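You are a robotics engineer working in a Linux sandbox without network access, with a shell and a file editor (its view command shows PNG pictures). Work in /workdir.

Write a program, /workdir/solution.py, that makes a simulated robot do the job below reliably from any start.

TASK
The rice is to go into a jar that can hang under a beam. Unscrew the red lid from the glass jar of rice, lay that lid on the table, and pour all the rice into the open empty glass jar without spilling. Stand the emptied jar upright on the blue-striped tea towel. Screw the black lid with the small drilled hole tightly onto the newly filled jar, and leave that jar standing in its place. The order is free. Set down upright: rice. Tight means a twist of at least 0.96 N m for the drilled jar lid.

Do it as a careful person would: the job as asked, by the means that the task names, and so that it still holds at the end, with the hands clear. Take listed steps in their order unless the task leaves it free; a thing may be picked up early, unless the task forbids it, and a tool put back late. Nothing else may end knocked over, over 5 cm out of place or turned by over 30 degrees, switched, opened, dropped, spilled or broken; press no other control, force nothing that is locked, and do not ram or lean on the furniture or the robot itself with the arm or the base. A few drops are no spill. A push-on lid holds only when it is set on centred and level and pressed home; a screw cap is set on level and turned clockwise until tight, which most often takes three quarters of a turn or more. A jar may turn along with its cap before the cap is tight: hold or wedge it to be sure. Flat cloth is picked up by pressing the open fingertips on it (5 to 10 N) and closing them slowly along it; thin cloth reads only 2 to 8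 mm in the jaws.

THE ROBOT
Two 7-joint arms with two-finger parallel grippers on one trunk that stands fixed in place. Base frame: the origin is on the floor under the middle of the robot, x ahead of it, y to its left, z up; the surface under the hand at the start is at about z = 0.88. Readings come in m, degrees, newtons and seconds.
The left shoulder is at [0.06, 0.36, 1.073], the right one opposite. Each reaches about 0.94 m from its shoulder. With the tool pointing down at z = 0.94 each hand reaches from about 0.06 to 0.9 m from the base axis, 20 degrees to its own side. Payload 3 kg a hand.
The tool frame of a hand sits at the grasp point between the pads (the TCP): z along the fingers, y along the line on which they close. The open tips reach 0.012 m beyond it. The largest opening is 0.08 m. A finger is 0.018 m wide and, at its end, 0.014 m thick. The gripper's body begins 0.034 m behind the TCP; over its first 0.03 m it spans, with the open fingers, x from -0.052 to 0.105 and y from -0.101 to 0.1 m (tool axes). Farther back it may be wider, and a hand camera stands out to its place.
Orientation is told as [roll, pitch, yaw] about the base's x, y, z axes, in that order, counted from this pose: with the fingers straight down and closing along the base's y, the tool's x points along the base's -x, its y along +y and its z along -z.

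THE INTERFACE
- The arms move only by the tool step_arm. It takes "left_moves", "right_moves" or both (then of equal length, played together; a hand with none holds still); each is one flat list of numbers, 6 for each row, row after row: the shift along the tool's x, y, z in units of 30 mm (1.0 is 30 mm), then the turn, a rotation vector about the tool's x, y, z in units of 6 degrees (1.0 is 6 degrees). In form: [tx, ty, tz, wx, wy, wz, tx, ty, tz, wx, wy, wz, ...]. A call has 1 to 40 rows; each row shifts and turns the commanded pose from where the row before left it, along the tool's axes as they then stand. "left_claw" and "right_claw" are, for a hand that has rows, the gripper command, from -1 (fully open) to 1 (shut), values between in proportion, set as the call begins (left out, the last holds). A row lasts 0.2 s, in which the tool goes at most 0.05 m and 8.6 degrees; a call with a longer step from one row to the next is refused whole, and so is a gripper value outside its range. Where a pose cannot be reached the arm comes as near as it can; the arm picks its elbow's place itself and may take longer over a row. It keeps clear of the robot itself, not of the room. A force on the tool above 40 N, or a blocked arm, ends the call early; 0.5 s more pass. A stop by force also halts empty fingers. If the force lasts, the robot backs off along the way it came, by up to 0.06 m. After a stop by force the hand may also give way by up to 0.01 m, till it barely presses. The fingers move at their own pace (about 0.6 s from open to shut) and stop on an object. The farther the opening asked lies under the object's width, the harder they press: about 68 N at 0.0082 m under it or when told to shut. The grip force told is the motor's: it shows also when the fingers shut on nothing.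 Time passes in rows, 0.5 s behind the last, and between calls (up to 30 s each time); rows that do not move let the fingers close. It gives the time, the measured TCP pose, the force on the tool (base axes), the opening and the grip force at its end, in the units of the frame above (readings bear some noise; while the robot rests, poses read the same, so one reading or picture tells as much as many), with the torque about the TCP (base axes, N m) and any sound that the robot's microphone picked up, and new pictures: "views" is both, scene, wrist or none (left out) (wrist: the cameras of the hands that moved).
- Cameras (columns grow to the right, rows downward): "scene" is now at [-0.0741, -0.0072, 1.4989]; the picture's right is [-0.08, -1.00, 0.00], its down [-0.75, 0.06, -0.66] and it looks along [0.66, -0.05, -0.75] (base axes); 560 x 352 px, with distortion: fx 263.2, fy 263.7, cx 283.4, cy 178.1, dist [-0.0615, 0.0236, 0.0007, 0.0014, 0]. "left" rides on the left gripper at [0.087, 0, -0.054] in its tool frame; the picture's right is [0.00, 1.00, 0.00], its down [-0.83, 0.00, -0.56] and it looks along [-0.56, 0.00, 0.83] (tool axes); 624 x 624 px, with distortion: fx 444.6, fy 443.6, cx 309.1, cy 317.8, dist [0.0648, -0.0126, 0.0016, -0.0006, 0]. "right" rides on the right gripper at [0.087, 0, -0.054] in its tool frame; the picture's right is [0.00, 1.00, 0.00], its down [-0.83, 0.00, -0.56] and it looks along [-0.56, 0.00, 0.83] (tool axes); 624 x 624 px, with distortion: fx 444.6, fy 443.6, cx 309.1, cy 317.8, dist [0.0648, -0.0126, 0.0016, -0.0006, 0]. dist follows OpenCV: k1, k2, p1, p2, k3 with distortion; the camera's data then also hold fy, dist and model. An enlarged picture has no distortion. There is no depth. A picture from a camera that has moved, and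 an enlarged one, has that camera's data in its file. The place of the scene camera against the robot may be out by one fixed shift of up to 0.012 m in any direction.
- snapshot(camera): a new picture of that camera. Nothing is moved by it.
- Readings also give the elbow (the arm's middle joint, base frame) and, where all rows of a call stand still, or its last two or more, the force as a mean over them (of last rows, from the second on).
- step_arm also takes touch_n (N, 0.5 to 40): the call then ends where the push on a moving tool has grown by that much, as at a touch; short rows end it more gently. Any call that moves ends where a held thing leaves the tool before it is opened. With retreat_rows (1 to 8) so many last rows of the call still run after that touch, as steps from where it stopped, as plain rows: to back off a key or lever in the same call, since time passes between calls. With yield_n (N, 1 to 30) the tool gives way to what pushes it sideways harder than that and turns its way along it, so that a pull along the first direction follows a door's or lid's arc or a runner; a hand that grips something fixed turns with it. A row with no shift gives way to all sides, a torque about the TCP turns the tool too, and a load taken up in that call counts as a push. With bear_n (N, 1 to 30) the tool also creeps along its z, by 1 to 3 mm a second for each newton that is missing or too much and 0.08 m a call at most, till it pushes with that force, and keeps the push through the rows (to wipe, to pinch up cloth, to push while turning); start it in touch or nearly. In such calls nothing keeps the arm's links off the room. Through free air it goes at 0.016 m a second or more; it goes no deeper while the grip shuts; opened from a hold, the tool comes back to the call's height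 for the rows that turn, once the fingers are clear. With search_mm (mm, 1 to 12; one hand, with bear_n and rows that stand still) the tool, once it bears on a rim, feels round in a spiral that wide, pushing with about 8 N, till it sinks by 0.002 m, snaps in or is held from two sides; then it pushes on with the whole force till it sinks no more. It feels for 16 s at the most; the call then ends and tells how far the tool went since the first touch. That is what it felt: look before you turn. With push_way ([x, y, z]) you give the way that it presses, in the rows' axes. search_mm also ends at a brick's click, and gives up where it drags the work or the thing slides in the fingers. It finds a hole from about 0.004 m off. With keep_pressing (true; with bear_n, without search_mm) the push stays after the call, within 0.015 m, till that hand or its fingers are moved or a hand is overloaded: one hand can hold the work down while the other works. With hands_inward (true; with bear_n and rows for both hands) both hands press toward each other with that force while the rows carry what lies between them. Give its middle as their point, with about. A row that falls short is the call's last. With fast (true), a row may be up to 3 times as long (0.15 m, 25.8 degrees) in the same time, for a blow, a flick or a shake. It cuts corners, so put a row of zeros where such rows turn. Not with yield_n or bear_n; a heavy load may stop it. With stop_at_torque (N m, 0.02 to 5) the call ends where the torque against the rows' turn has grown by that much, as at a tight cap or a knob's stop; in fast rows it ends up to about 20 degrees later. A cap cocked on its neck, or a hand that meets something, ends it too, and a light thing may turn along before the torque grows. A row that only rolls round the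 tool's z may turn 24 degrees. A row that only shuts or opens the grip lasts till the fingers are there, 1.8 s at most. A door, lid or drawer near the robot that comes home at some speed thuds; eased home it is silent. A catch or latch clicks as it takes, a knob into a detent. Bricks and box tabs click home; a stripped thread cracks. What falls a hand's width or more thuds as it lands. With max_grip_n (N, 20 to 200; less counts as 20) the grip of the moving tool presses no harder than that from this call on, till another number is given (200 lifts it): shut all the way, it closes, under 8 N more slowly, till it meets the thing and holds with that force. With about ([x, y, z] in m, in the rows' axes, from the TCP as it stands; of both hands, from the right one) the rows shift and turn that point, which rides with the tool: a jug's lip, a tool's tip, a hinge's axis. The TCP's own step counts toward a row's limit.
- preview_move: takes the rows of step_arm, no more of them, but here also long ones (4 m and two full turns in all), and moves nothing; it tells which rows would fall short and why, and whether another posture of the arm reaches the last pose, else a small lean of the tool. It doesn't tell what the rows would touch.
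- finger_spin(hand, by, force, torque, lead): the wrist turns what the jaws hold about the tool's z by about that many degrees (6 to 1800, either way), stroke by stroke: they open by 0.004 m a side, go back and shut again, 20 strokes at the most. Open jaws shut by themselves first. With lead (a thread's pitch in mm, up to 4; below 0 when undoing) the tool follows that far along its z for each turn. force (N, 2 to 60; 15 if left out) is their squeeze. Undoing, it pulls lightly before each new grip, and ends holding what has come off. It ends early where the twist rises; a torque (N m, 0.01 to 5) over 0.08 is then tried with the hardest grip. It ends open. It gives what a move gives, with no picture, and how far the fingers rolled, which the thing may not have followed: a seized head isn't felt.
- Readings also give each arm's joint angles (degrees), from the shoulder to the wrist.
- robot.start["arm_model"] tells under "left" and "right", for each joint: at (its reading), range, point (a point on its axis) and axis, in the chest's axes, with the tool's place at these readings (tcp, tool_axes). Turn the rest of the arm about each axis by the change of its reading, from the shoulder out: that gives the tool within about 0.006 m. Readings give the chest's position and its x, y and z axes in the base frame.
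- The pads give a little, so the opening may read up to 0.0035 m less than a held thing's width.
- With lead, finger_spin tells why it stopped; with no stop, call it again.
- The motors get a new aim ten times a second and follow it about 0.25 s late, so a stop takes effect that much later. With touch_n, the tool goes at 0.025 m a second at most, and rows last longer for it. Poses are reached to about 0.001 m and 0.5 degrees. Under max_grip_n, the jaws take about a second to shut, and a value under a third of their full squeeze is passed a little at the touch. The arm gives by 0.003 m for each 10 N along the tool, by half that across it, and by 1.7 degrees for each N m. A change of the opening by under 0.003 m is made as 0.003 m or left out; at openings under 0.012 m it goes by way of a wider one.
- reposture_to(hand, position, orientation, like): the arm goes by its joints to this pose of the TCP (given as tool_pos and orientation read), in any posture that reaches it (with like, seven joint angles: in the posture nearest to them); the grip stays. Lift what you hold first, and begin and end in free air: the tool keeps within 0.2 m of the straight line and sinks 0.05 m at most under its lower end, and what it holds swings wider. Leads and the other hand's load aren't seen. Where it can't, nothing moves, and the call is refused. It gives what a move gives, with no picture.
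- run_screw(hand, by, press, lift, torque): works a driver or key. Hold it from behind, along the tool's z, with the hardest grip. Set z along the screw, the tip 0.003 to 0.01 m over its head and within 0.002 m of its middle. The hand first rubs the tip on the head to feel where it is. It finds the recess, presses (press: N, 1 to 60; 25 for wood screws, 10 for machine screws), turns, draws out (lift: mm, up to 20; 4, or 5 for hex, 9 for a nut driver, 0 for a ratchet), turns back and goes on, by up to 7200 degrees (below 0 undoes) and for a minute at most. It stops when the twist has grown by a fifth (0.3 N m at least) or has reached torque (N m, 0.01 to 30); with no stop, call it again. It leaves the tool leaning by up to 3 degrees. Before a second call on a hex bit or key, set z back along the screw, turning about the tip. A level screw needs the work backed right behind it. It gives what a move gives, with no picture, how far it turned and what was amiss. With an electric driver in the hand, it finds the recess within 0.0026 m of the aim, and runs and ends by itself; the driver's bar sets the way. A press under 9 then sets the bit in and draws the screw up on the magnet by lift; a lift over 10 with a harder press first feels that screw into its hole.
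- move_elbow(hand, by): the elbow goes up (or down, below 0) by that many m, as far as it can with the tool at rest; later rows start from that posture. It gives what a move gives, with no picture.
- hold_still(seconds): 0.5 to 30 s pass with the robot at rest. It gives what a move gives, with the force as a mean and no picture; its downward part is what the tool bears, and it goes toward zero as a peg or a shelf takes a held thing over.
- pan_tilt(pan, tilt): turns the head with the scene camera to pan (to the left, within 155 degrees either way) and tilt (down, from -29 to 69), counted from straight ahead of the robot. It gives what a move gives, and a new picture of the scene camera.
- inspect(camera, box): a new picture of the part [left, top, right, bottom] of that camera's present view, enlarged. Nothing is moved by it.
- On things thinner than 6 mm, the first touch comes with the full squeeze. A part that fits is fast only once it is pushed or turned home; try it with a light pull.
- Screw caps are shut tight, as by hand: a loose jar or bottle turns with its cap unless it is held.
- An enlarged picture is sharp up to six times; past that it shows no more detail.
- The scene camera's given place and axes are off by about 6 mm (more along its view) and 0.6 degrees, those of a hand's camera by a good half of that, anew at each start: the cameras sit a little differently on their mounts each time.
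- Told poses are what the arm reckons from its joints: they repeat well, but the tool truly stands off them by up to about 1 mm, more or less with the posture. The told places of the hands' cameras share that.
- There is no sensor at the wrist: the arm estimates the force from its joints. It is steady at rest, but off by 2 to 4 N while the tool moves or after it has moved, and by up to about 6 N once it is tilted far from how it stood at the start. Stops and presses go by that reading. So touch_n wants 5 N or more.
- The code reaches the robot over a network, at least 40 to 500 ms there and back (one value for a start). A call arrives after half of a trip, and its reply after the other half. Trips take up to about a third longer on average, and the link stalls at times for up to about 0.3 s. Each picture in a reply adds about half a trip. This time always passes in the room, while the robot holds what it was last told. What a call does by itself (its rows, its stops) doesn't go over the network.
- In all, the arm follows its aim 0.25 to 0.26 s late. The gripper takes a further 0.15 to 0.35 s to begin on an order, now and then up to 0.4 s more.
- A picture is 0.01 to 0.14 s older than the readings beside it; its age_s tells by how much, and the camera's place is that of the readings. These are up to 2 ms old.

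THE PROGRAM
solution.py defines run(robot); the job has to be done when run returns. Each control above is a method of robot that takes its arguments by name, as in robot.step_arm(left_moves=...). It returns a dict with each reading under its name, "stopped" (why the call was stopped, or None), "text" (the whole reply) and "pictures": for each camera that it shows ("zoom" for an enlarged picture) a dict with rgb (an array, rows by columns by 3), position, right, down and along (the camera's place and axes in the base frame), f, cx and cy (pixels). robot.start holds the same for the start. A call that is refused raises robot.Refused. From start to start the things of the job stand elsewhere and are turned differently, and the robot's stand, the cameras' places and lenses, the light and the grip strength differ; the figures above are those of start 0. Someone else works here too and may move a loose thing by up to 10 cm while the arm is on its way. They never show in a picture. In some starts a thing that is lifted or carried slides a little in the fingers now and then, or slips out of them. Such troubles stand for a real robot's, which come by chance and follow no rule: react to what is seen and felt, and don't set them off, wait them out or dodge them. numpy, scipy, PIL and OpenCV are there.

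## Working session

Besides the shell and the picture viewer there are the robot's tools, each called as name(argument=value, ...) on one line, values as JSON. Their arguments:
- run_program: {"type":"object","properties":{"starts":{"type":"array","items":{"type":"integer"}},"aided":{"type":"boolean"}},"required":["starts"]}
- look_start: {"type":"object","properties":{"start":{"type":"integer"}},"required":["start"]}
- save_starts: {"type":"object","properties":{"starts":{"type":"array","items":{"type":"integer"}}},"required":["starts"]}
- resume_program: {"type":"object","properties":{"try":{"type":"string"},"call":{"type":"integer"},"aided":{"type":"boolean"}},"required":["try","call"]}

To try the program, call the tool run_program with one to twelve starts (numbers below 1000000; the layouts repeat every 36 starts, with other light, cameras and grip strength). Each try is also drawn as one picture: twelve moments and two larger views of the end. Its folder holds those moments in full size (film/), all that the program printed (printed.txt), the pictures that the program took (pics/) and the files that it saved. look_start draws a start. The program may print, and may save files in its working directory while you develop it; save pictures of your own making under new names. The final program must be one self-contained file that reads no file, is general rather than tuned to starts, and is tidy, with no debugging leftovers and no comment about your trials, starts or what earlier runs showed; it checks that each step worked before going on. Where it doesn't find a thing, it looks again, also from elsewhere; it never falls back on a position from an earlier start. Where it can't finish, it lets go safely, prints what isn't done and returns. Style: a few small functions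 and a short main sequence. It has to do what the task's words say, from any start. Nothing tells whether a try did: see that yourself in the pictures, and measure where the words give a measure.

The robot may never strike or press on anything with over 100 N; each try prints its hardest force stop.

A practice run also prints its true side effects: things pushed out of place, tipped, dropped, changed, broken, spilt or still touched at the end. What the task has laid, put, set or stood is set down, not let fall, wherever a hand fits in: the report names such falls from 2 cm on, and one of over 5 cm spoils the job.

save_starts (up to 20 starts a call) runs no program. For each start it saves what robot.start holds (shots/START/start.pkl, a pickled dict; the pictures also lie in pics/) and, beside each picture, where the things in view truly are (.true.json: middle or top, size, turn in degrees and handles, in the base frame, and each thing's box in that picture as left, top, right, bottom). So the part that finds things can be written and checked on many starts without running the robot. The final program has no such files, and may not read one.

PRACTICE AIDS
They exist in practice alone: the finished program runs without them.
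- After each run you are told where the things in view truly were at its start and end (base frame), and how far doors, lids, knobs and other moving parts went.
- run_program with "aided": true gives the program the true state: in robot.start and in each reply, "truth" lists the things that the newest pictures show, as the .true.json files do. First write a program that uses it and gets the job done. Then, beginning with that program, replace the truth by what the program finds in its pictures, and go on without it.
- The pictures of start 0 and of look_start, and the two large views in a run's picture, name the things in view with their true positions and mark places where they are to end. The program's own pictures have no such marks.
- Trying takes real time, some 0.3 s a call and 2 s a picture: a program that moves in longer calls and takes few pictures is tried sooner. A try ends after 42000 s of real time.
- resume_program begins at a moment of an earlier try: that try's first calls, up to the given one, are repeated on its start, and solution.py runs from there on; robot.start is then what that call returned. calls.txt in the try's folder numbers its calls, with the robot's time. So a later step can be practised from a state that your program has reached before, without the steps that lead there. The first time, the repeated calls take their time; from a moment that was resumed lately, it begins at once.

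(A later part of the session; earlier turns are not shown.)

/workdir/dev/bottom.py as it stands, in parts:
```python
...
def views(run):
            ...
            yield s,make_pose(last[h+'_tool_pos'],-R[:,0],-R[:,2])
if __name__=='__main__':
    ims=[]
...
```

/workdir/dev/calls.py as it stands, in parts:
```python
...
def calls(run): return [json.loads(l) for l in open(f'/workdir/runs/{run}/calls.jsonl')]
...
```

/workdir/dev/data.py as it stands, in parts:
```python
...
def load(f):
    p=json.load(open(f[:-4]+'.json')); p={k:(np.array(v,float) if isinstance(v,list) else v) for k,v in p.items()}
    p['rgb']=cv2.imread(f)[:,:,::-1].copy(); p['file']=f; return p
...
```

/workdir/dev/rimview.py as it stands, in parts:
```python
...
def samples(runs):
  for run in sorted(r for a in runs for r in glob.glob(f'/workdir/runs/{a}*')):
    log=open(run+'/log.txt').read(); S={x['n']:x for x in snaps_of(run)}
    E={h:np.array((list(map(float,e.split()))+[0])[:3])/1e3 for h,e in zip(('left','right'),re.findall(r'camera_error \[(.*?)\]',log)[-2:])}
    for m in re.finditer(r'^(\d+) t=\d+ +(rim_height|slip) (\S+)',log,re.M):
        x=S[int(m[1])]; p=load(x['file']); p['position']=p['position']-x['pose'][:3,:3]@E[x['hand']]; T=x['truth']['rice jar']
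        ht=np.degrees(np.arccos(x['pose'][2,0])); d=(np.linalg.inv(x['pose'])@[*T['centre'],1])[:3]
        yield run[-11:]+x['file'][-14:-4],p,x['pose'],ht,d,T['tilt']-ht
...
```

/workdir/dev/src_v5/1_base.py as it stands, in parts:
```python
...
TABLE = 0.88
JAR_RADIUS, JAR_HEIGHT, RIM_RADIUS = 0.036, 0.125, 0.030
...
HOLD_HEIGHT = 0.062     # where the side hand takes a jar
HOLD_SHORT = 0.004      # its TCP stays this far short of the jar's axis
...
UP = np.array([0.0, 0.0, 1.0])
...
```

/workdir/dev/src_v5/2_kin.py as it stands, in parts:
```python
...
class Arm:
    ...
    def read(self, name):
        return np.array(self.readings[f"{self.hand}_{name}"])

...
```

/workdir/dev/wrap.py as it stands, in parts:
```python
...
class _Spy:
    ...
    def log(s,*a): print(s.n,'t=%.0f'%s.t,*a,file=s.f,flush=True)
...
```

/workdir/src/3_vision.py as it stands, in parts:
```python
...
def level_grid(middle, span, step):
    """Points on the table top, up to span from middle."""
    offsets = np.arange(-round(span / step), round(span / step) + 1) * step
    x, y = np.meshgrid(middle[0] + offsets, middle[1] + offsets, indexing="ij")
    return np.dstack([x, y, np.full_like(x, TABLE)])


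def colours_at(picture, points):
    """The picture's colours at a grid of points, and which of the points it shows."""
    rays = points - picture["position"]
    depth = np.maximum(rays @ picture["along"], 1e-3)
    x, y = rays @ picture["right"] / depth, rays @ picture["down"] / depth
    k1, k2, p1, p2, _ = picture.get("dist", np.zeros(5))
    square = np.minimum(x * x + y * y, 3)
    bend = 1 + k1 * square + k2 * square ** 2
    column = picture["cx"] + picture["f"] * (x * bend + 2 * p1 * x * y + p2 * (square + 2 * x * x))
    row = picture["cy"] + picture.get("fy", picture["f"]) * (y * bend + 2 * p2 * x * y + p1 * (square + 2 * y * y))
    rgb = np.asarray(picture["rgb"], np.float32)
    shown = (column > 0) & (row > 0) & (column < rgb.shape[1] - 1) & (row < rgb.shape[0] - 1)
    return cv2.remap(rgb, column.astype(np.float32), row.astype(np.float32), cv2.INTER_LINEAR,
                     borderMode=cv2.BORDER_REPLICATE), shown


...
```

run_program(starts=[111,116,117,118,119,120,121,122], aided=true)

```text
start 111: the program ran to its end; ended at 440 s after 235 calls; force stops 0; side effects: none; picture: runs/043_start111/film.png
truly, at the start (base frame, m): rice jar middle [0.701, -0.281, 0.942], turned 102.0 degrees; jam jar middle [0.662, -0.106, 0.942], turned 85.0 degrees; tea towel middle [0.617, 0.404, 0.881], its own corners [[0.396, 0.366, 0.882], [0.566, 0.192, 0.881], [0.827, 0.441, 0.882], [0.657, 0.615, 0.882]], 100% lying open; drilled jar lid middle [0.424, 0.127, 0.885], turned -45.0 degrees; jar lid middle [0.701, -0.281, 1.001], turned 102.0 degrees
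truly, at the end (base frame, m): rice jar middle [0.524, 0.362, 0.943], turned -131.0 degrees; jam jar middle [0.661, -0.107, 0.942], turned 82.0 degrees; tea towel middle [0.617, 0.404, 0.881], its own corners [[0.396, 0.366, 0.882], [0.566, 0.192, 0.881], [0.827, 0.441, 0.882], [0.657, 0.615, 0.882]], 100% lying open
truly, parts that move: drill driver chuck turns from 0 (shut) to 360 (open) degrees: 0 at the start, 0 to 0 on the way, 0 at the end; gear slider slides from 0 (shut) to 10 (open) mm: 0 at the start, 0 to 0 on the way, 0 at the end; drill driver direction switch slides from -4 (shut) to 4 (open) mm: 4 at the start, 4 to 4 on the way, 4 at the end; drill driver trigger slides from 0 (shut) to 9 (open) mm: -0 at the start, -0 to -0 on the way, -0 at the end; drill driver battery release turns from 0 (shut) to 10 (open) degrees: -0 at the start, -0 to -0 on the way, -0 at the end
Done.

start 116: the program ran to its end; ended at 442 s after 240 calls; force stops 0; side effects: none; picture: runs/043_start116/film.png
truly, at the start (base frame, m): rice jar middle [0.232, -0.047, 0.942], turned -163.0 degrees; jam jar middle [0.506, 0.05, 0.942], turned -35.0 degrees; tea towel middle [0.672, 0.25, 0.881], its own corners [[0.488, 0.379, 0.882], [0.486, 0.136, 0.881], [0.847, 0.127, 0.882], [0.85, 0.37, 0.882]], 100% lying open; jar lid middle [0.232, -0.047, 1.001], turned -163.0 degrees; timber block middle [0.54, -0.16, 0.902], turned -86.0 degrees; drilled jar lid middle [0.34, 0.19, 0.885], turned -90.0 degrees; drill driver chuck middle [0.613, -0.455, 1.098], turned to 0.0 degrees (shut 0.0, open 360.0)
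truly, at the end (base frame, m): rice jar middle [0.64, 0.247, 0.943], turned -134.0 degrees; jam jar middle [0.505, 0.049, 0.942], turned -37.0 degrees; tea towel middle [0.672, 0.25, 0.881], its own corners [[0.488, 0.379, 0.882], [0.486, 0.136, 0.881], [0.847, 0.127, 0.882], [0.85, 0.37, 0.882]], 100% lying open; gear slider middle [0.564, -0.54, 1.133], slid to 0.0 (shut 0.0, open 0.01); drill driver direction switch middle [0.568, -0.526, 1.062], slid to 0.004 (shut -0.004, open 0.004); drill driver chuck middle [0.613, -0.455, 1.098], turned to 0.0 degrees (shut 0.0, open 360.0); drill driver middle [0.56, -0.536, 1.017], turned 55.0 degrees; drill driver trigger middle [0.58, -0.513, 1.043], slid to -0.0 (shut 0.0, open 0.009); battery pack middle [0.574, -0.523, 0.906], turned 53.0 degrees
truly, parts that move: drill driver chuck turns from 0 (shut) to 360 (open) degrees: 0 at the start, 0 to 0 on the way, 0 at the end; gear slider slides from 0 (shut) to 10 (open) mm: 0 at the start, 0 to 0 on the way, 0 at the end; drill driver direction switch slides from -4 (shut) to 4 (open) mm: 4 at the start, 4 to 4 on the way, 4 at the end; drill driver trigger slides from 0 (shut) to 9 (open) mm: -0 at the start, -0 to -0 on the way, -0 at the end; drill driver battery release turns from 0 (shut) to 10 (open) degrees: -0 at the start, -0 to -0 on the way, -0 at the end
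Done.

start 117: the program ran to its end; ended at 449 s after 241 calls; force stops 0; side effects: none; picture: runs/043_start117/film.png
truly, at the start (base frame, m): rice jar middle [0.396, -0.384, 0.942], turned 161.0 degrees; jam jar middle [0.505, 0.024, 0.942], turned 62.0 degrees; tea towel middle [0.772, 0.2, 0.881], its own corners [[0.588, 0.329, 0.882], [0.586, 0.086, 0.881], [0.947, 0.077, 0.882], [0.95, 0.32, 0.882]], 100% lying open; jar lid middle [0.396, -0.384, 1.001], turned 161.0 degrees; drill driver chuck middle [0.713, -0.505, 1.098], turned to 0.0 degrees (shut 0.0, open 360.0); drill driver trigger middle [0.68, -0.563, 1.043], slid to -0.0 (shut 0.0, open 0.009)
truly, at the end (base frame, m): rice jar middle [0.682, 0.196, 0.943], turned -165.0 degrees; jam jar middle [0.504, 0.024, 0.942], turned 60.0 degrees; tea towel middle [0.772, 0.2, 0.881], its own corners [[0.588, 0.329, 0.882], [0.586, 0.086, 0.881], [0.947, 0.077, 0.882], [0.95, 0.32, 0.882]], 100% lying open; drill driver direction switch middle [0.668, -0.576, 1.062], slid to 0.004 (shut -0.004, open 0.004); drill driver chuck middle [0.713, -0.505, 1.098], turned to 0.0 degrees (shut 0.0, open 360.0); drill driver middle [0.66, -0.586, 1.017], turned 55.0 degrees; drill driver trigger middle [0.68, -0.563, 1.043], slid to -0.0 (shut 0.0, open 0.009)
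truly, parts that move: drill driver chuck turns from 0 (shut) to 360 (open) degrees: 0 at the start, 0 to 0 on the way, 0 at the end; drill driver trigger slides from 0 (shut) to 9 (open) mm: -0 at the start, -0 to -0 on the way, -0 at the end; drill driver direction switch slides from -4 (shut) to 4 (open) mm: 4 at the start, 4 to 4 on the way, 4 at the end; drill driver battery release turns from 0 (shut) to 10 (open) degrees: -0 at the start, -0 to -0 on the way, -0 at the end
Done.

start 118: the program ran to its end; ended at 542 s after 246 calls; force stops 0; side effects: none; picture: runs/043_start118/film.png
truly, at the start (base frame, m): rice jar middle [0.41, -0.223, 0.942], turned 135.0 degrees; jam jar middle [0.464, -0.092, 0.942], turned -175.0 degrees; tea towel middle [0.722, 0.249, 0.881], its own corners [[0.538, 0.379, 0.882], [0.536, 0.136, 0.881], [0.897, 0.127, 0.882], [0.9, 0.37, 0.882]], 100% lying open; jar lid middle [0.41, -0.223, 1.001], turned 135.0 degrees; drill driver chuck middle [0.663, -0.455, 1.098], turned to 0.0 degrees (shut 0.0, open 360.0); drill driver direction switch middle [0.617, -0.526, 1.062], slid to 0.004 (shut -0.004, open 0.004); drill driver trigger middle [0.63, -0.513, 1.043], slid to -0.0 (shut 0.0, open 0.009); drilled jar lid middle [0.39, 0.19, 0.885], turned -90.0 degrees; drill driver middle [0.61, -0.536, 1.017], turned 55.0 degrees
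truly, at the end (base frame, m): rice jar middle [0.694, 0.262, 0.943], turned -165.0 degrees; jam jar middle [0.463, -0.092, 0.942], turned -176.0 degrees; tea towel middle [0.722, 0.249, 0.881], its own corners [[0.538, 0.379, 0.882], [0.536, 0.136, 0.881], [0.897, 0.127, 0.882], [0.9, 0.37, 0.882]], 100% lying open; gear slider middle [0.614, -0.541, 1.133], slid to 0.0 (shut 0.0, open 0.01); drill driver direction switch middle [0.617, -0.526, 1.062], slid to 0.004 (shut -0.004, open 0.004); drill driver chuck middle [0.663, -0.455, 1.098], turned to 0.0 degrees (shut 0.0, open 360.0); drill driver middle [0.61, -0.536, 1.017], turned 55.0 degrees; drill driver trigger middle [0.63, -0.513, 1.043], slid to -0.0 (shut 0.0, open 0.009)
truly, parts that move: drill driver chuck turns from 0 (shut) to 360 (open) degrees: 0 at the start, 0 to 0 on the way, 0 at the end; drill driver direction switch slides from -4 (shut) to 4 (open) mm: 4 at the start, 4 to 4 on the way, 4 at the end; drill driver trigger slides from 0 (shut) to 9 (open) mm: -0 at the start, -0 to -0 on the way, -0 at the end; gear slider slides from 0 (shut) to 10 (open) mm: 0 at the start, 0 to 0 on the way, 0 at the end; drill driver battery release turns from 0 (shut) to 10 (open) degrees: -0 at the start, -0 to -0 on the way, -0 at the end
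Done.

start 119: the program ran to its end; ended at 446 s after 229 calls; force stops 0; side effects: none; picture: runs/043_start119/film.png
truly, at the start (base frame, m): rice jar middle [0.425, -0.336, 0.942], turned 110.0 degrees; jam jar middle [0.416, 0.036, 0.942], turned -49.0 degrees; tea towel middle [0.722, 0.2, 0.881], its own corners [[0.538, 0.329, 0.882], [0.536, 0.086, 0.881], [0.897, 0.077, 0.882], [0.9, 0.32, 0.882]], 100% lying open; jar lid middle [0.425, -0.336, 1.001], turned 110.0 degrees; drill driver chuck middle [0.663, -0.505, 1.098], turned to 0.0 degrees (shut 0.0, open 360.0); drill driver direction switch middle [0.618, -0.576, 1.062], slid to 0.004 (shut -0.004, open 0.004); drill driver trigger middle [0.63, -0.563, 1.043], slid to -0.0 (shut 0.0, open 0.009)
truly, at the end (base frame, m): rice jar middle [0.692, 0.213, 0.943], turned 170.0 degrees; jam jar middle [0.412, 0.036, 0.942], turned -53.0 degrees; tea towel middle [0.722, 0.2, 0.881], its own corners [[0.538, 0.329, 0.882], [0.536, 0.086, 0.881], [0.897, 0.077, 0.882], [0.9, 0.32, 0.882]], 100% lying open; gear slider middle [0.614, -0.59, 1.133], slid to 0.0 (shut 0.0, open 0.01); drill driver chuck middle [0.663, -0.505, 1.098], turned to 0.0 degrees (shut 0.0, open 360.0); drill driver direction switch middle [0.618, -0.576, 1.062], slid to 0.004 (shut -0.004, open 0.004); drill driver middle [0.61, -0.586, 1.017], turned 55.0 degrees; drill driver trigger middle [0.63, -0.563, 1.043], slid to -0.0 (shut 0.0, open 0.009)
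truly, parts that move: drill driver chuck turns from 0 (shut) to 360 (open) degrees: 0 at the start, 0 to 0 on the way, 0 at the end; drill driver direction switch slides from -4 (shut) to 4 (open) mm: 4 at the start, 4 to 4 on the way, 4 at the end; drill driver trigger slides from 0 (shut) to 9 (open) mm: -0 at the start, -0 to -0 on the way, -0 at the end; gear slider slides from 0 (shut) to 10 (open) mm: 0 at the start, 0 to 0 on the way, 0 at the end; drill driver battery release turns from 0 (shut) to 10 (open) degrees: -0 at the start, -0 to -0 on the way, -0 at the end
Done.

start 120: the program ran to its end; ended at 549 s after 260 calls; force stops 0; side effects: none; picture: runs/043_start120/film.png
truly, at the start (base frame, m): rice jar middle [0.383, -0.374, 0.942], turned -47.0 degrees; jam jar middle [0.263, -0.2, 0.942], turned 54.0 degrees; tea towel middle [0.672, 0.199, 0.881], its own corners [[0.488, 0.329, 0.882], [0.486, 0.086, 0.881], [0.847, 0.077, 0.882], [0.85, 0.32, 0.882]], 100% lying open; jar lid middle [0.383, -0.374, 1.001], turned -47.0 degrees; gear slider middle [0.564, -0.591, 1.133], slid to 0.0 (shut 0.0, open 0.01); drill driver chuck middle [0.613, -0.505, 1.098], turned to 0.0 degrees (shut 0.0, open 360.0); drill driver direction switch middle [0.567, -0.576, 1.062], slid to 0.004 (shut -0.004, open 0.004); drill driver middle [0.56, -0.586, 1.017], turned 55.0 degrees; drill driver trigger middle [0.58, -0.563, 1.043], slid to -0.0 (shut 0.0, open 0.009)
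truly, at the end (base frame, m): rice jar middle [0.582, 0.195, 0.943], turned 44.0 degrees; jam jar middle [0.262, -0.197, 0.942], turned 53.0 degrees; tea towel middle [0.672, 0.199, 0.881], its own corners [[0.488, 0.329, 0.882], [0.486, 0.086, 0.881], [0.847, 0.077, 0.882], [0.85, 0.32, 0.882]], 100% lying open; gear slider middle [0.564, -0.591, 1.133], slid to 0.0 (shut 0.0, open 0.01); drill driver chuck middle [0.613, -0.505, 1.098], turned to 0.0 degrees (shut 0.0, open 360.0); drill driver direction switch middle [0.567, -0.576, 1.062], slid to 0.004 (shut -0.004, open 0.004); drill driver middle [0.56, -0.586, 1.017], turned 55.0 degrees; drill driver trigger middle [0.58, -0.563, 1.043], slid to -0.0 (shut 0.0, open 0.009); battery pack middle [0.574, -0.573, 0.906], turned 53.0 degrees; drill driver battery release middle [0.602, -0.524, 0.91], turned to -0.0 degrees (shut 0.0, open 10.0)
truly, parts that move: gear slider slides from 0 (shut) to 10 (open) mm: 0 at the start, 0 to 0 on the way, 0 at the end; drill driver chuck turns from 0 (shut) to 360 (open) degrees: 0 at the start, 0 to 0 on the way, 0 at the end; drill driver direction switch slides from -4 (shut) to 4 (open) mm: 4 at the start, 4 to 4 on the way, 4 at the end; drill driver trigger slides from 0 (shut) to 9 (open) mm: -0 at the start, -0 to -0 on the way, -0 at the end; drill driver battery release turns from 0 (shut) to 10 (open) degrees: -0 at the start, -0 to -0 on the way, -0 at the end
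Done.

start 121: the program ran to its end; ended at 559 s after 272 calls; force stops 0; side effects: none; picture: runs/043_start121/film.png
truly, at the start (base frame, m): rice jar middle [0.74, -0.359, 0.942], turned 121.0 degrees; jam jar middle [0.664, -0.059, 0.942], turned -170.0 degrees; tea towel middle [0.688, 0.333, 0.881], its own corners [[0.466, 0.295, 0.882], [0.637, 0.122, 0.881], [0.898, 0.371, 0.882], [0.728, 0.544, 0.882]], 100% lying open; drilled jar lid middle [0.495, 0.057, 0.885], turned -45.0 degrees
truly, at the end (base frame, m): rice jar middle [0.649, 0.284, 0.943], turned -116.0 degrees; jam jar middle [0.662, -0.06, 0.942], turned -172.0 degrees; tea towel middle [0.687, 0.333, 0.881], its own corners [[0.466, 0.295, 0.882], [0.637, 0.122, 0.881], [0.898, 0.371, 0.882], [0.728, 0.544, 0.882]], 100% lying open
truly, parts that move: drill driver chuck turns from 0 (shut) to 360 (open) degrees: 0 at the start, 0 to 0 on the way, 0 at the end; drill driver battery release turns from 0 (shut) to 10 (open) degrees: -0 at the start, -0 to -0 on the way, -0 at the end
While unscrewing the red lid and laying it down: the rice jar slipped out of the hand.
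Done.

start 122: the program ran to its end; ended at 449 s after 238 calls; force stops 0; side effects: none; picture: runs/043_start122/film.png
truly, at the start (base frame, m): rice jar middle [0.339, -0.274, 0.942], turned 79.0 degrees; jam jar middle [0.365, 0.074, 0.942], turned 93.0 degrees; tea towel middle [0.722, 0.25, 0.881], its own corners [[0.538, 0.379, 0.882], [0.536, 0.136, 0.881], [0.897, 0.127, 0.882], [0.9, 0.37, 0.882]], 100% lying open; jar lid middle [0.339, -0.274, 1.001], turned 79.0 degrees; drill driver chuck middle [0.663, -0.455, 1.098], turned to 0.0 degrees (shut 0.0, open 360.0)
truly, at the end (base frame, m): rice jar middle [0.631, 0.246, 0.943], turned 105.0 degrees; jam jar middle [0.365, 0.074, 0.942], turned 90.0 degrees; tea towel middle [0.722, 0.25, 0.881], its own corners [[0.538, 0.379, 0.882], [0.536, 0.136, 0.881], [0.897, 0.127, 0.882], [0.9, 0.37, 0.882]], 100% lying open; gear slider middle [0.614, -0.54, 1.133], slid to 0.0 (shut 0.0, open 0.01); drill driver direction switch middle [0.618, -0.526, 1.062], slid to 0.004 (shut -0.004, open 0.004); drill driver chuck middle [0.663, -0.455, 1.098], turned to 0.0 degrees (shut 0.0, open 360.0); drill driver middle [0.61, -0.536, 1.017], turned 55.0 degrees; drill driver trigger middle [0.63, -0.513, 1.043], slid to -0.0 (shut 0.0, open 0.009)
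truly, parts that move: drill driver chuck turns from 0 (shut) to 360 (open) degrees: 0 at the start, 0 to 0 on the way, 0 at the end; drill driver trigger slides from 0 (shut) to 9 (open) mm: -0 at the start, -0 to -0 on the way, -0 at the end; drill driver direction switch slides from -4 (shut) to 4 (open) mm: 4 at the start, 4 to 4 on the way, 4 at the end; gear slider slides from 0 (shut) to 10 (open) mm: 0 at the start, 0 to 0 on the way, 0 at the end; drill driver battery release turns from 0 (shut) to 10 (open) degrees: -0 at the start, -0 to -0 on the way, -0 at the end
Done.
```

```bash
cd /workdir; python3 dev/sum.py 043 | cut -c1-220; grep -c hold_still runs/043_*/calls.txt; python3 dev/left.py $(ls runs | grep ^043); grep -B8 -A14 "slipped out" runs/043_start121/log.txt | cut -c1-200 | head -50
```

```text
== 043_start111 ['233', 't=434']
  cam ['[ 1.0667 -0.4195 -2.    ]', '[ 1.8149 -1.8898 -0.    ]'] min match 0.62 errs 1 2 1 1 0 1 1 1 1 1 2 1 1 0
  slips 0,0.0/-1,0 0,0.0/0,-0 0,0.0/0,-1 0,0.0/0,-0 0,0.0/-0,0 0,0.0/-0,0 0,0.0/-1,0
   219 t=409    right [0.6599, -0.1072, 1.0076] F [-2.1, -0.9, -1.3] Tz 0.19 -0.11 w 0.068 g 67.8 ight hand): the torque grew by the amount asked; the commanded pose is now 
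== 043_start116 ['236', 't=436']
  cam ['[-1.7211  1.2173 -0.    ]', '[-3.7614 -1.8296  2.    ]'] min match 0.58 errs 1 2 1 1 0 1 1 0 1 1 3 0 1 0
  slips -2,0.0/-1,0 0,0.0/-0,0 -2,0.0/-1,-0 0,0.0/-1,0 -2,0.0/-1,0 -2,0.0/-1,0 -2,0.0/-1,0
   220 t=408    right [0.5042, 0.0485, 1.0064] F [1.9, -1.5, 1.9] Tz -0.02 0.12 w 0.0684 g 67.9 ight hand): the torque grew by the amount asked; the commanded pose is now th
== 043_start117 ['237', 't=442']
  cam ['[-0.0112 -4.2512  2.    ]', '[ 4.0337  1.0682 -4.    ]'] min match 0.58 errs 1 1 1 0 1 0 2 1 1 2 3 1 1 1
  slips 0,0.0/1,-0 0,0.0/0,-1 0,0.0/1,-0 -6,0.0/-5,0 -6,0.0/-5,0 -6,0.0/-6,0 -6,0.0/-5,0
   220 t=410    right [0.5034, 0.0238, 1.0068] F [-1.0, -0.9, 0.5] Tz -0.16 0.35 w 0.0682 g 66.8 ight hand): the torque grew by the amount asked; the commanded pose is now t
== 043_start118 ['242', 't=532']
  cam ['[ 4.5398 -0.2005 -2.    ]', '[-0.0535 -0.4001 -4.    ]'] min match 0.55 errs 1 1 1 0 1 1 1 0 1 1 2 1 1 1
  slips 0,0.0/-1,0 0,0.0/-1,-0 0,0.0/0,0 0,0.0/1,0 0,0.0/1,0 0,0.0/0,-0 0,0.0/1,0
   224 t=495    right [0.4618, -0.0921, 1.008] F [-1.0, 2.0, -0.1] Tz -0.08 -0.43 w 0.0664 g 62.1 ight hand): the torque grew by the amount asked; the commanded pose is now 
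== 043_start119 ['225', 't=438']
  cam ['[ 2.6595  0.517  -0.    ]', '[ 2.3231  2.5963 -0.    ]'] min match 0.63 errs 1 1 1 1 2 0 1 1 1 1 1 1 2 0
  slips -2,0.0/-1,0 -2,0.0/-1,-0 -2,0.0/-1,0 -2,0.0/-1,0 -2,0.0/-1,-0 -2,0.0/-1,-0 -2,0.0/-1,-0
   177 t=341    left [0.4123, 0.0348, 1.013] F [0.7, 0.4, 1.8] Tz -0.13 -0.04 w 0.0685 g 67.8 ft hand): it sank and bears again, or is held from two sides; the commanded pos
   208 t=409    right [0.4127, 0.0372, 1.0066] F [-0.2, -0.5, 1.9] Tz 0.01 0.2 w 0.0683 g 67.7 ight hand): the torque grew by the amount asked; the commanded pose is now the
== 043_start120 ['258', 't=544']
  cam ['[ 2.4113  1.486  -2.    ]', '[-0.0956 -1.7874 -2.    ]'] min match 0.62 errs 3 1 1 1 1 1 1 0 1 1 2 1 1 1 1 2
  slips 0,0.0/-1,0 0,0.0/-0,0 0,0.0/-1,0 0,0.0/-1,-0 0,0.0/-0,-0 0,0.0/-1,0 0,0.0/-0,0
   85 t=146 shift rice jar  
   207 t=440    left [0.2644, -0.1968, 1.012] F [0.2, 0.3, 0.2] Tz 0.0 0.16 w 0.0683 g 68.2 ft hand): it sank and bears again, or is held from two sides; the commanded pose 
   242 t=514    right [0.2622, -0.196, 1.007] F [-1.1, 1.4, 2.2] Tz 0.09 0.28 w 0.0672 g 67.6 ight hand): the torque grew by the amount asked; the commanded pose is now the 
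== 043_start121 ['269', 't=554']
  cam ['[-2.035  -0.3361 -2.    ]', '[-1.1361  2.0158  6.    ]'] min match 0.54 errs 1 1 0 1 1 3 0 0 0 1 1 0 1 1 2 1 3 1
  slips -2,0.0/-0,0 -2,0.0/-0,0 -2,0.0/-0,0 -2,0.0/-0,-0 -2,0.0/-0,0 -2,0.0/0,-0 -2,0.0/-0,0
   72 t=111 shift rice jar  
   80 t=153   !! carry the rice jar slipped out of the hand 
   80 t=153   !! shift the rice jar slipped out of the hand 
   80 t=153   !! relocate the rice jar slipped out of the hand 
   80 t=153   !! hold the rice jar slipped out of the hand 
   80 t=153   !! unscrew the rice jar slipped out of the hand 
   80 t=153   !! open_jar the rice jar slipped out of the hand 
   108 t=190 shift rice jar  
   255 t=529    left [0.6607, -0.0601, 1.0069] F [1.5, -0.1, 1.3] Tz 0.18 0.94 w 0.0667 g 65.8 eft hand): the torque grew by the amount asked; the commanded pose is now the 
== 043_start122 ['236', 't=444']
  cam ['[ 0.3869 -4.2244  2.    ]', '[-1.1763  0.0513 -0.    ]'] min match 0.56 errs 0 1 0 1 1 1 1 1 0 2 2 1 2 1
  slips -2,0.0/-0,-0 -2,0.0/-1,0 -2,0.0/-0,-1 -2,0.0/-1,-1 -2,0.0/-0,-0 -2,0.0/-1,0 0,0.0/-0,0
   220 t=414    right [0.3659, 0.0766, 1.0075] F [2.6, -0.4, 0.2] Tz -0.12 0.01 w 0.0664 g 58.2 ight hand): the torque grew by the amount asked; the commanded pose is now th
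runs/043_start111/calls.txt:1
runs/043_start116/calls.txt:1
runs/043_start117/calls.txt:1
runs/043_start118/calls.txt:1
runs/043_start119/calls.txt:1
runs/043_start120/calls.txt:1
runs/043_start121/calls.txt:1
runs/043_start122/calls.txt:1
72 t=111   plan_hold rice jar [0.63 0.07] 12 [('left', -90, np.float64(43.2)), ('left', -90, np.float64(43.3))] 6s
72 t=111   plan_hold rice jar [0.43 0.17] 24 [('left', -120, np.float64(45.9)), ('left', -120, np.float64(45.9))] 8s
72 t=111 shift rice jar  
75 t=145 pick right rice jar 
76 t=145   look right rice jar [ 0.7402 -0.3583] shift 2.5 match 0.74 err [0.2 0.7] tool [-0.6  0.5]
78 t=150    right {'touch_n': 8} [0.7403, -0.3581, 0.9975] F [1.2, -1.3, -0.8] Tz 0.27 0.06 w 0.08 g 0.2 
79 t=151 carry right 
80 t=153    right {} [0.6991, -0.338, 1.0379] F [1.3, -1.6, -0.5] Tz -0.03 0.13 w 0.0 g 51.5 ght hand): the held thing left the tool; the commanded pose is now the measured one
80 t=153   !! carry the rice jar slipped out of the hand 
80 t=153   !! shift the rice jar slipped out of the hand 
80 t=153   !! relocate the rice jar slipped out of the hand 
80 t=153   !! hold the rice jar slipped out of the hand 
80 t=153   !! unscrew the rice jar slipped out of the hand 
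80 t=153   !! open_jar the rice jar slipped out of the hand 
80 t=153 withdraw
84 t=161 open_jar
84 t=161 is_capped rice jar red lid
84 t=161 survey
84 t=161 withdraw
108 t=190   look right rice jar [ 0.741  -0.3575] shift 4.7 match 0.72 err [0.  0.5] tool [-0.5 -0. ]
108 t=190 unscrew rice jar red lid
108 t=190 hold rice jar
108 t=190   plan_hold rice jar [ 0.741  -0.3575] 0 [] 1s
108 t=190 relocate rice jar
108 t=190   plan_hold rice jar [ 0.48 -0.08] 22 [('left', 0, np.float64(48.8)), ('left', 0, np.float64(49.2))] 8s
108 t=190   plan_hold rice jar [ 0.53 -0.12] 24 [('left', 0, np.float64(48.0)), ('left', 0, np.float64(48.4))] 8s
108 t=190   plan_hold rice jar [ 0.57 -0.17] 24 [('left', 0, np.float64(48.0)), ('left', 0, np.float64(48.4))] 8s
108 t=190   plan_hold rice jar [0.36 0.07] 24 [('left', 30, np.float64(48.1)), ('left', 30, np.float64(48.5))] 10s
```

View /workdir/dev/v.png

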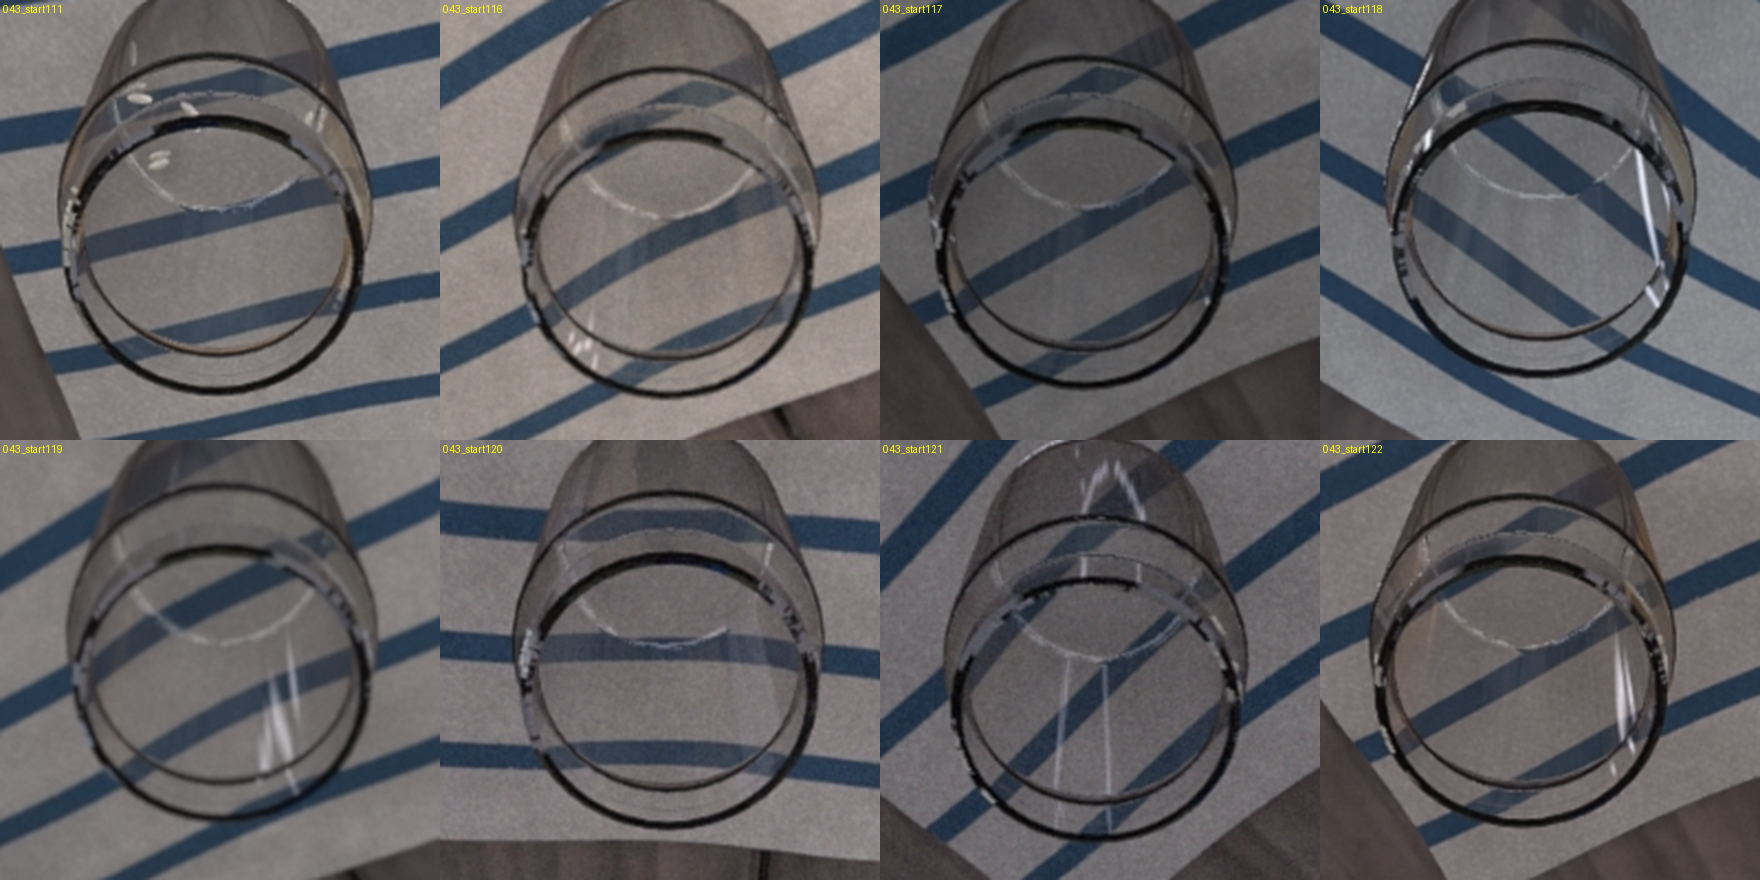

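```bash
cd /workdir; cat > dev/bottom2.py <<'E'
exec(open('/workdir/dev/bottom.py').read().split("if __name__")[0])
def specks(picture,bottom,a,b):
    grid = level_grid(bottom[:2], JAR_RADIUS, 0.0005) + (bottom[2]-TABLE) * UP
    c=colours_at(picture, grid)[0]
    light = np.log(c[..., 1] + 12)
    return c,(ndimage.grey_opening(light, b) - ndimage.grey_opening(light, a))*(np.linalg.norm(grid-bottom,axis=-1)<RIM_RADIUS)
rows=[]
for run in sorted(glob.glob('runs/0[34][0-9]*/calls.jsonl')):
    run=run[:-12]
    for s,pose in views(run):
        p=load(s['file']); b=(pose@[-HOLD_HEIGHT+.004,0,HOLD_SHORT,1])[:3]
        c,sp=specks(p,b,9,3); rows.append((int((sp>.4).sum()),run[5:],c,sp,int((sp>.3).sum())))
rows.sort(key=lambda r:-r[0]); print([(r[1],r[0],r[4]) for r in rows[:24]])
sel=[r for r in rows if '111' in r[1]]+[r for r in rows if '111' not in r[1]][:12]
ims=[]
for n,name,c,sp,_ in sel:
    im=cv2.resize(np.vstack([np.uint8(np.clip(c*1.3,0,255)),np.uint8(np.clip(sp*400,0,255))[...,None].repeat(3,2)]),None,fx=1.6,fy=1.6); cv2.putText(im,name+' %d'%n,(2,12),0,.45,(255,255,0)); ims.append(im)
cv2.imwrite('dev/v.png',np.vstack([np.hstack(ims[:7]),np.hstack(ims[7:14])])[...,::-1])
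E
python3 dev/bottom2.py
```

```text
[('032_start76', 319, 557), ('034_start89', 247, 281), ('039_start111', 134, 230), ('043_start116', 119, 233), ('032_start72', 117, 214), ('032_start74', 89, 259), ('033_start65', 89, 236), ('043_start118', 83, 118), ('039_start110', 76, 279), ('031_start39', 66, 147), ('033_start74', 41, 200), ('035_start103', 40, 148), ('035_start97', 37, 90), ('035_start99', 36, 154), ('039_start115', 35, 71), ('039_start112', 29, 128), ('035_start104', 28, 105), ('033_start82', 27, 68), ('035_start106', 26, 90), ('043_start111', 23, 39), ('034_start92', 21, 91), ('035_start91', 21, 67), ('039_start114', 20, 68), ('043_start117', 19, 95)]
```

View /workdir/dev/v.png

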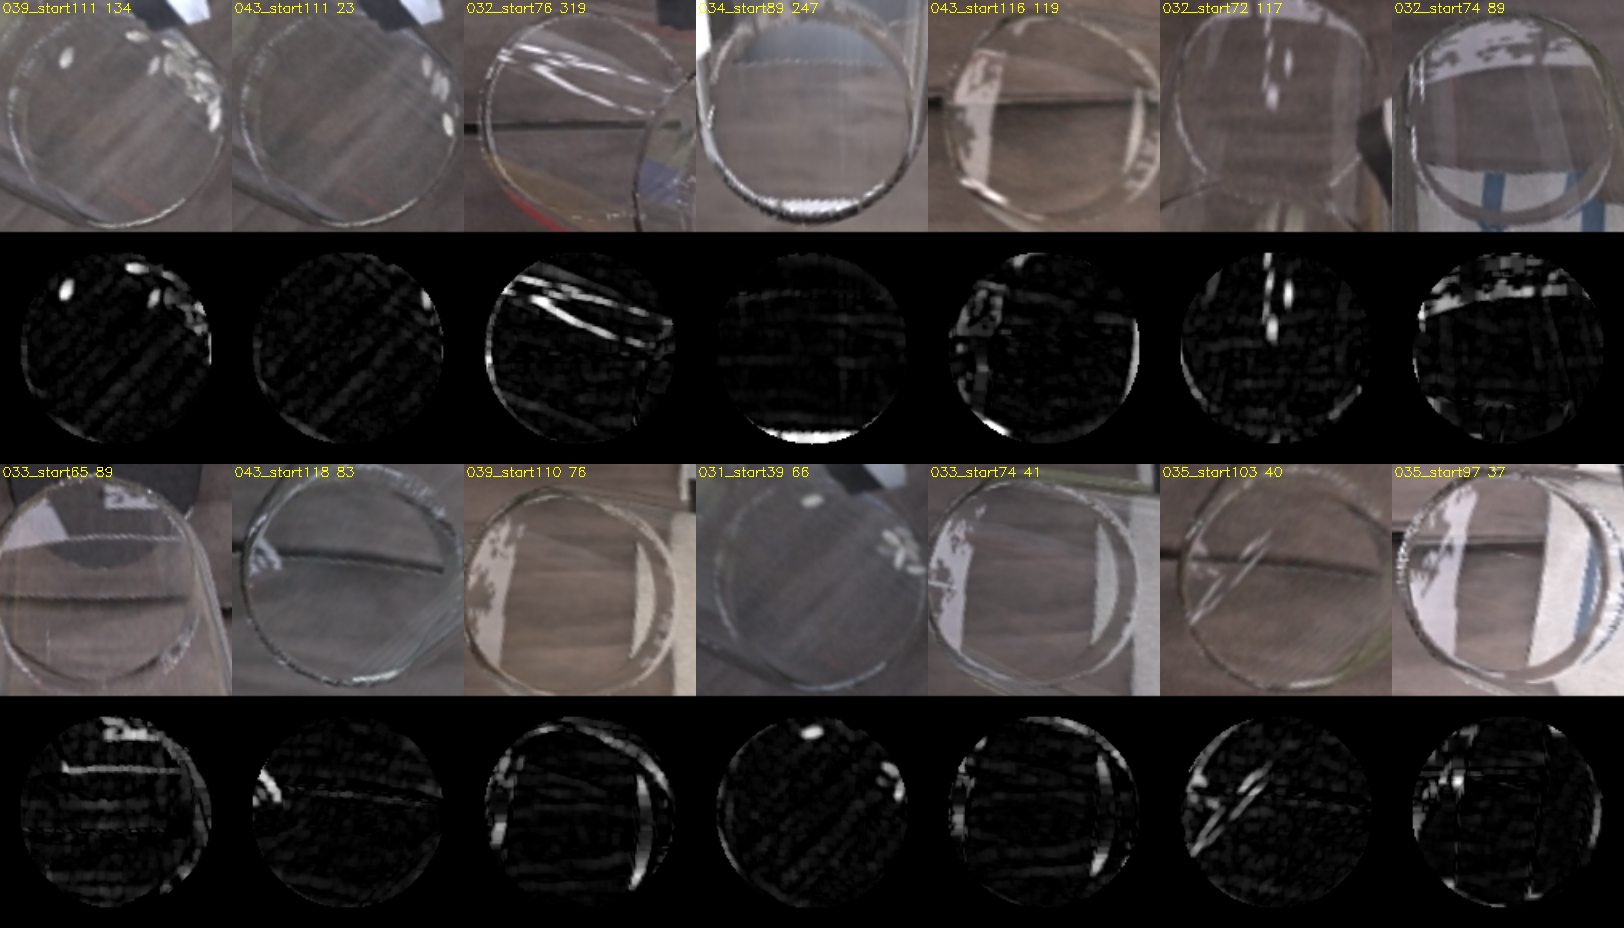

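```bash
cd /workdir; cat > dev/bottom2.py <<'E'
exec(open('/workdir/dev/bottom.py').read().split("if __name__")[0])
def specks(picture,spot,span,a,b):
    grid = level_grid(spot[:2], span, 0.0005) + (spot[2]-TABLE) * UP
    c=colours_at(picture, grid)[0]
    light = np.log(c[..., 1] + 12)
    return c,(ndimage.grey_opening(light, b) - ndimage.grey_opening(light, a))
rows=[]
for run in sorted(glob.glob('runs/0[34][0-9]*/calls.jsonl')):
    run=run[:-12]; log=open(run+'/log.txt').read()
    cam=[np.array(x.split(),float)/1e3 for x in re.findall(r'camera_error \[(.*?)\]',log)]
    for s,pose in views(run):
        p=load(s['file']); p['position']=p['position']-s['pose'][:3,:3]@cam[-2:][s['hand']=='right']
        xy=np.array(s['truth']['jam jar']['centre'][:2]); side=np.sign(pose[:2,1]@(xy-pose[:2,3]))
        b=(pose@[-HOLD_HEIGHT+.004,side*.022,HOLD_SHORT,1])[:3]
        c,sp=specks(p,b,.014,9,3); rows.append((int((sp>.3).sum()),run[5:],c,sp,int((sp>.4).sum())))
rows.sort(key=lambda r:-r[0]); print(len(rows),[(r[1],r[0],r[4]) for r in rows[:24]])
ims=[]
for n,name,c,sp,_ in rows[:16]:
    im=cv2.resize(np.vstack([np.uint8(np.clip(c*1.3,0,255)),np.uint8(np.clip(sp*400,0,255))[...,None].repeat(3,2)]),None,fx=3,fy=3); cv2.putText(im,name+' %d'%n,(2,12),0,.45,(255,255,0)); ims.append(im)
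cv2.imwrite('dev/v.png',np.vstack([np.hstack(ims[:8]),np.hstack(ims[8:16])])[...,::-1])
E
python3 dev/bottom2.py
```

```text
Traceback (most recent call last):
  File "/workdir/dev/bottom2.py", line 12, in <module>
    p=load(s['file']); p['position']=p['position']-s['pose'][:3,:3]@cam[-2:][s['hand']=='right']
                                                   ~~~~~~~~~~~~~~~~^~~~~~~~~~~~~~~~~~~~~~~~~~~~~
ValueError: matmul: Input operand 1 has a mismatch in its core dimension 0, with gufunc signature (n?,k),(k,m?)->(n?,m?) (size 2 is different from 3)
```

View /workdir/dev/v.png

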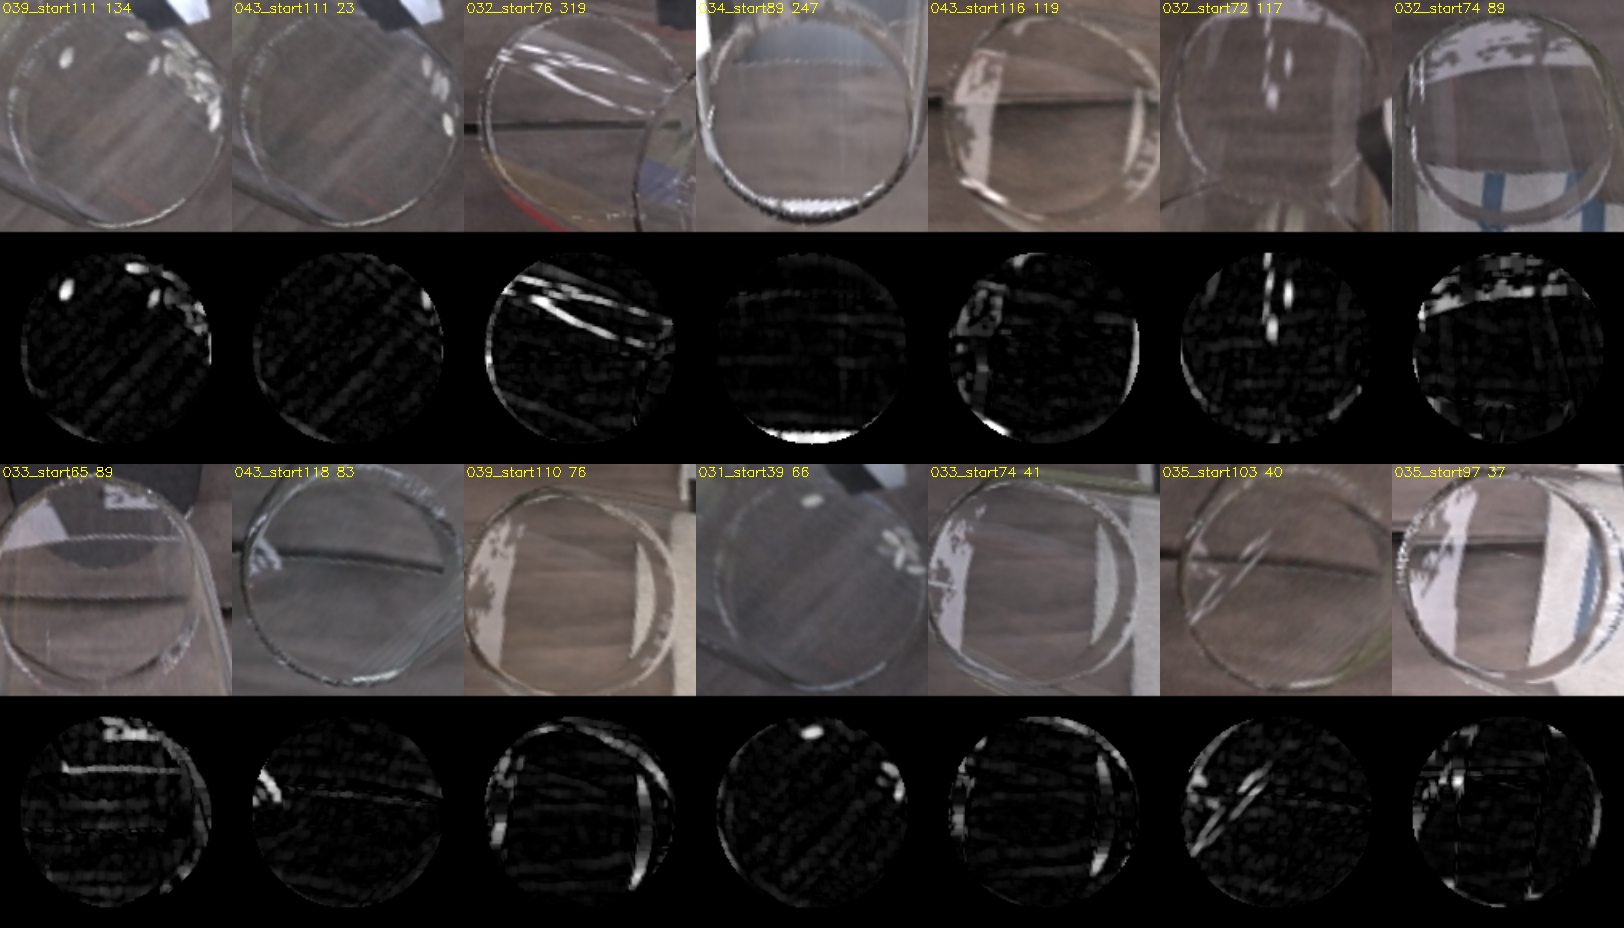

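```bash
cd /workdir; sed -i "s/np.array(x.split(),float)\/1e3/np.array((x.split()+[0])[:3],float)\/1e3/" dev/bottom2.py; python3 dev/bottom2.py
```

```text
57 [('032_start76', 214, 103), ('039_start111', 213, 123), ('032_start42', 210, 76), ('034_start89', 210, 103), ('043_start118', 186, 124), ('035_start102', 181, 118), ('032_start74', 166, 90), ('035_start103', 165, 66), ('035_start100', 152, 102), ('043_start117', 150, 87), ('035_start99', 136, 33), ('031_start39', 131, 47), ('043_start111', 123, 88), ('034_start95', 95, 43), ('033_start82', 86, 24), ('039_start114', 79, 9), ('039_start109', 67, 29), ('033_start65', 65, 16), ('043_start119', 62, 20), ('039_start113', 61, 3), ('033_start74', 45, 0), ('034_start86', 44, 0), ('035_start106', 44, 12), ('033_start81', 42, 0)]
```

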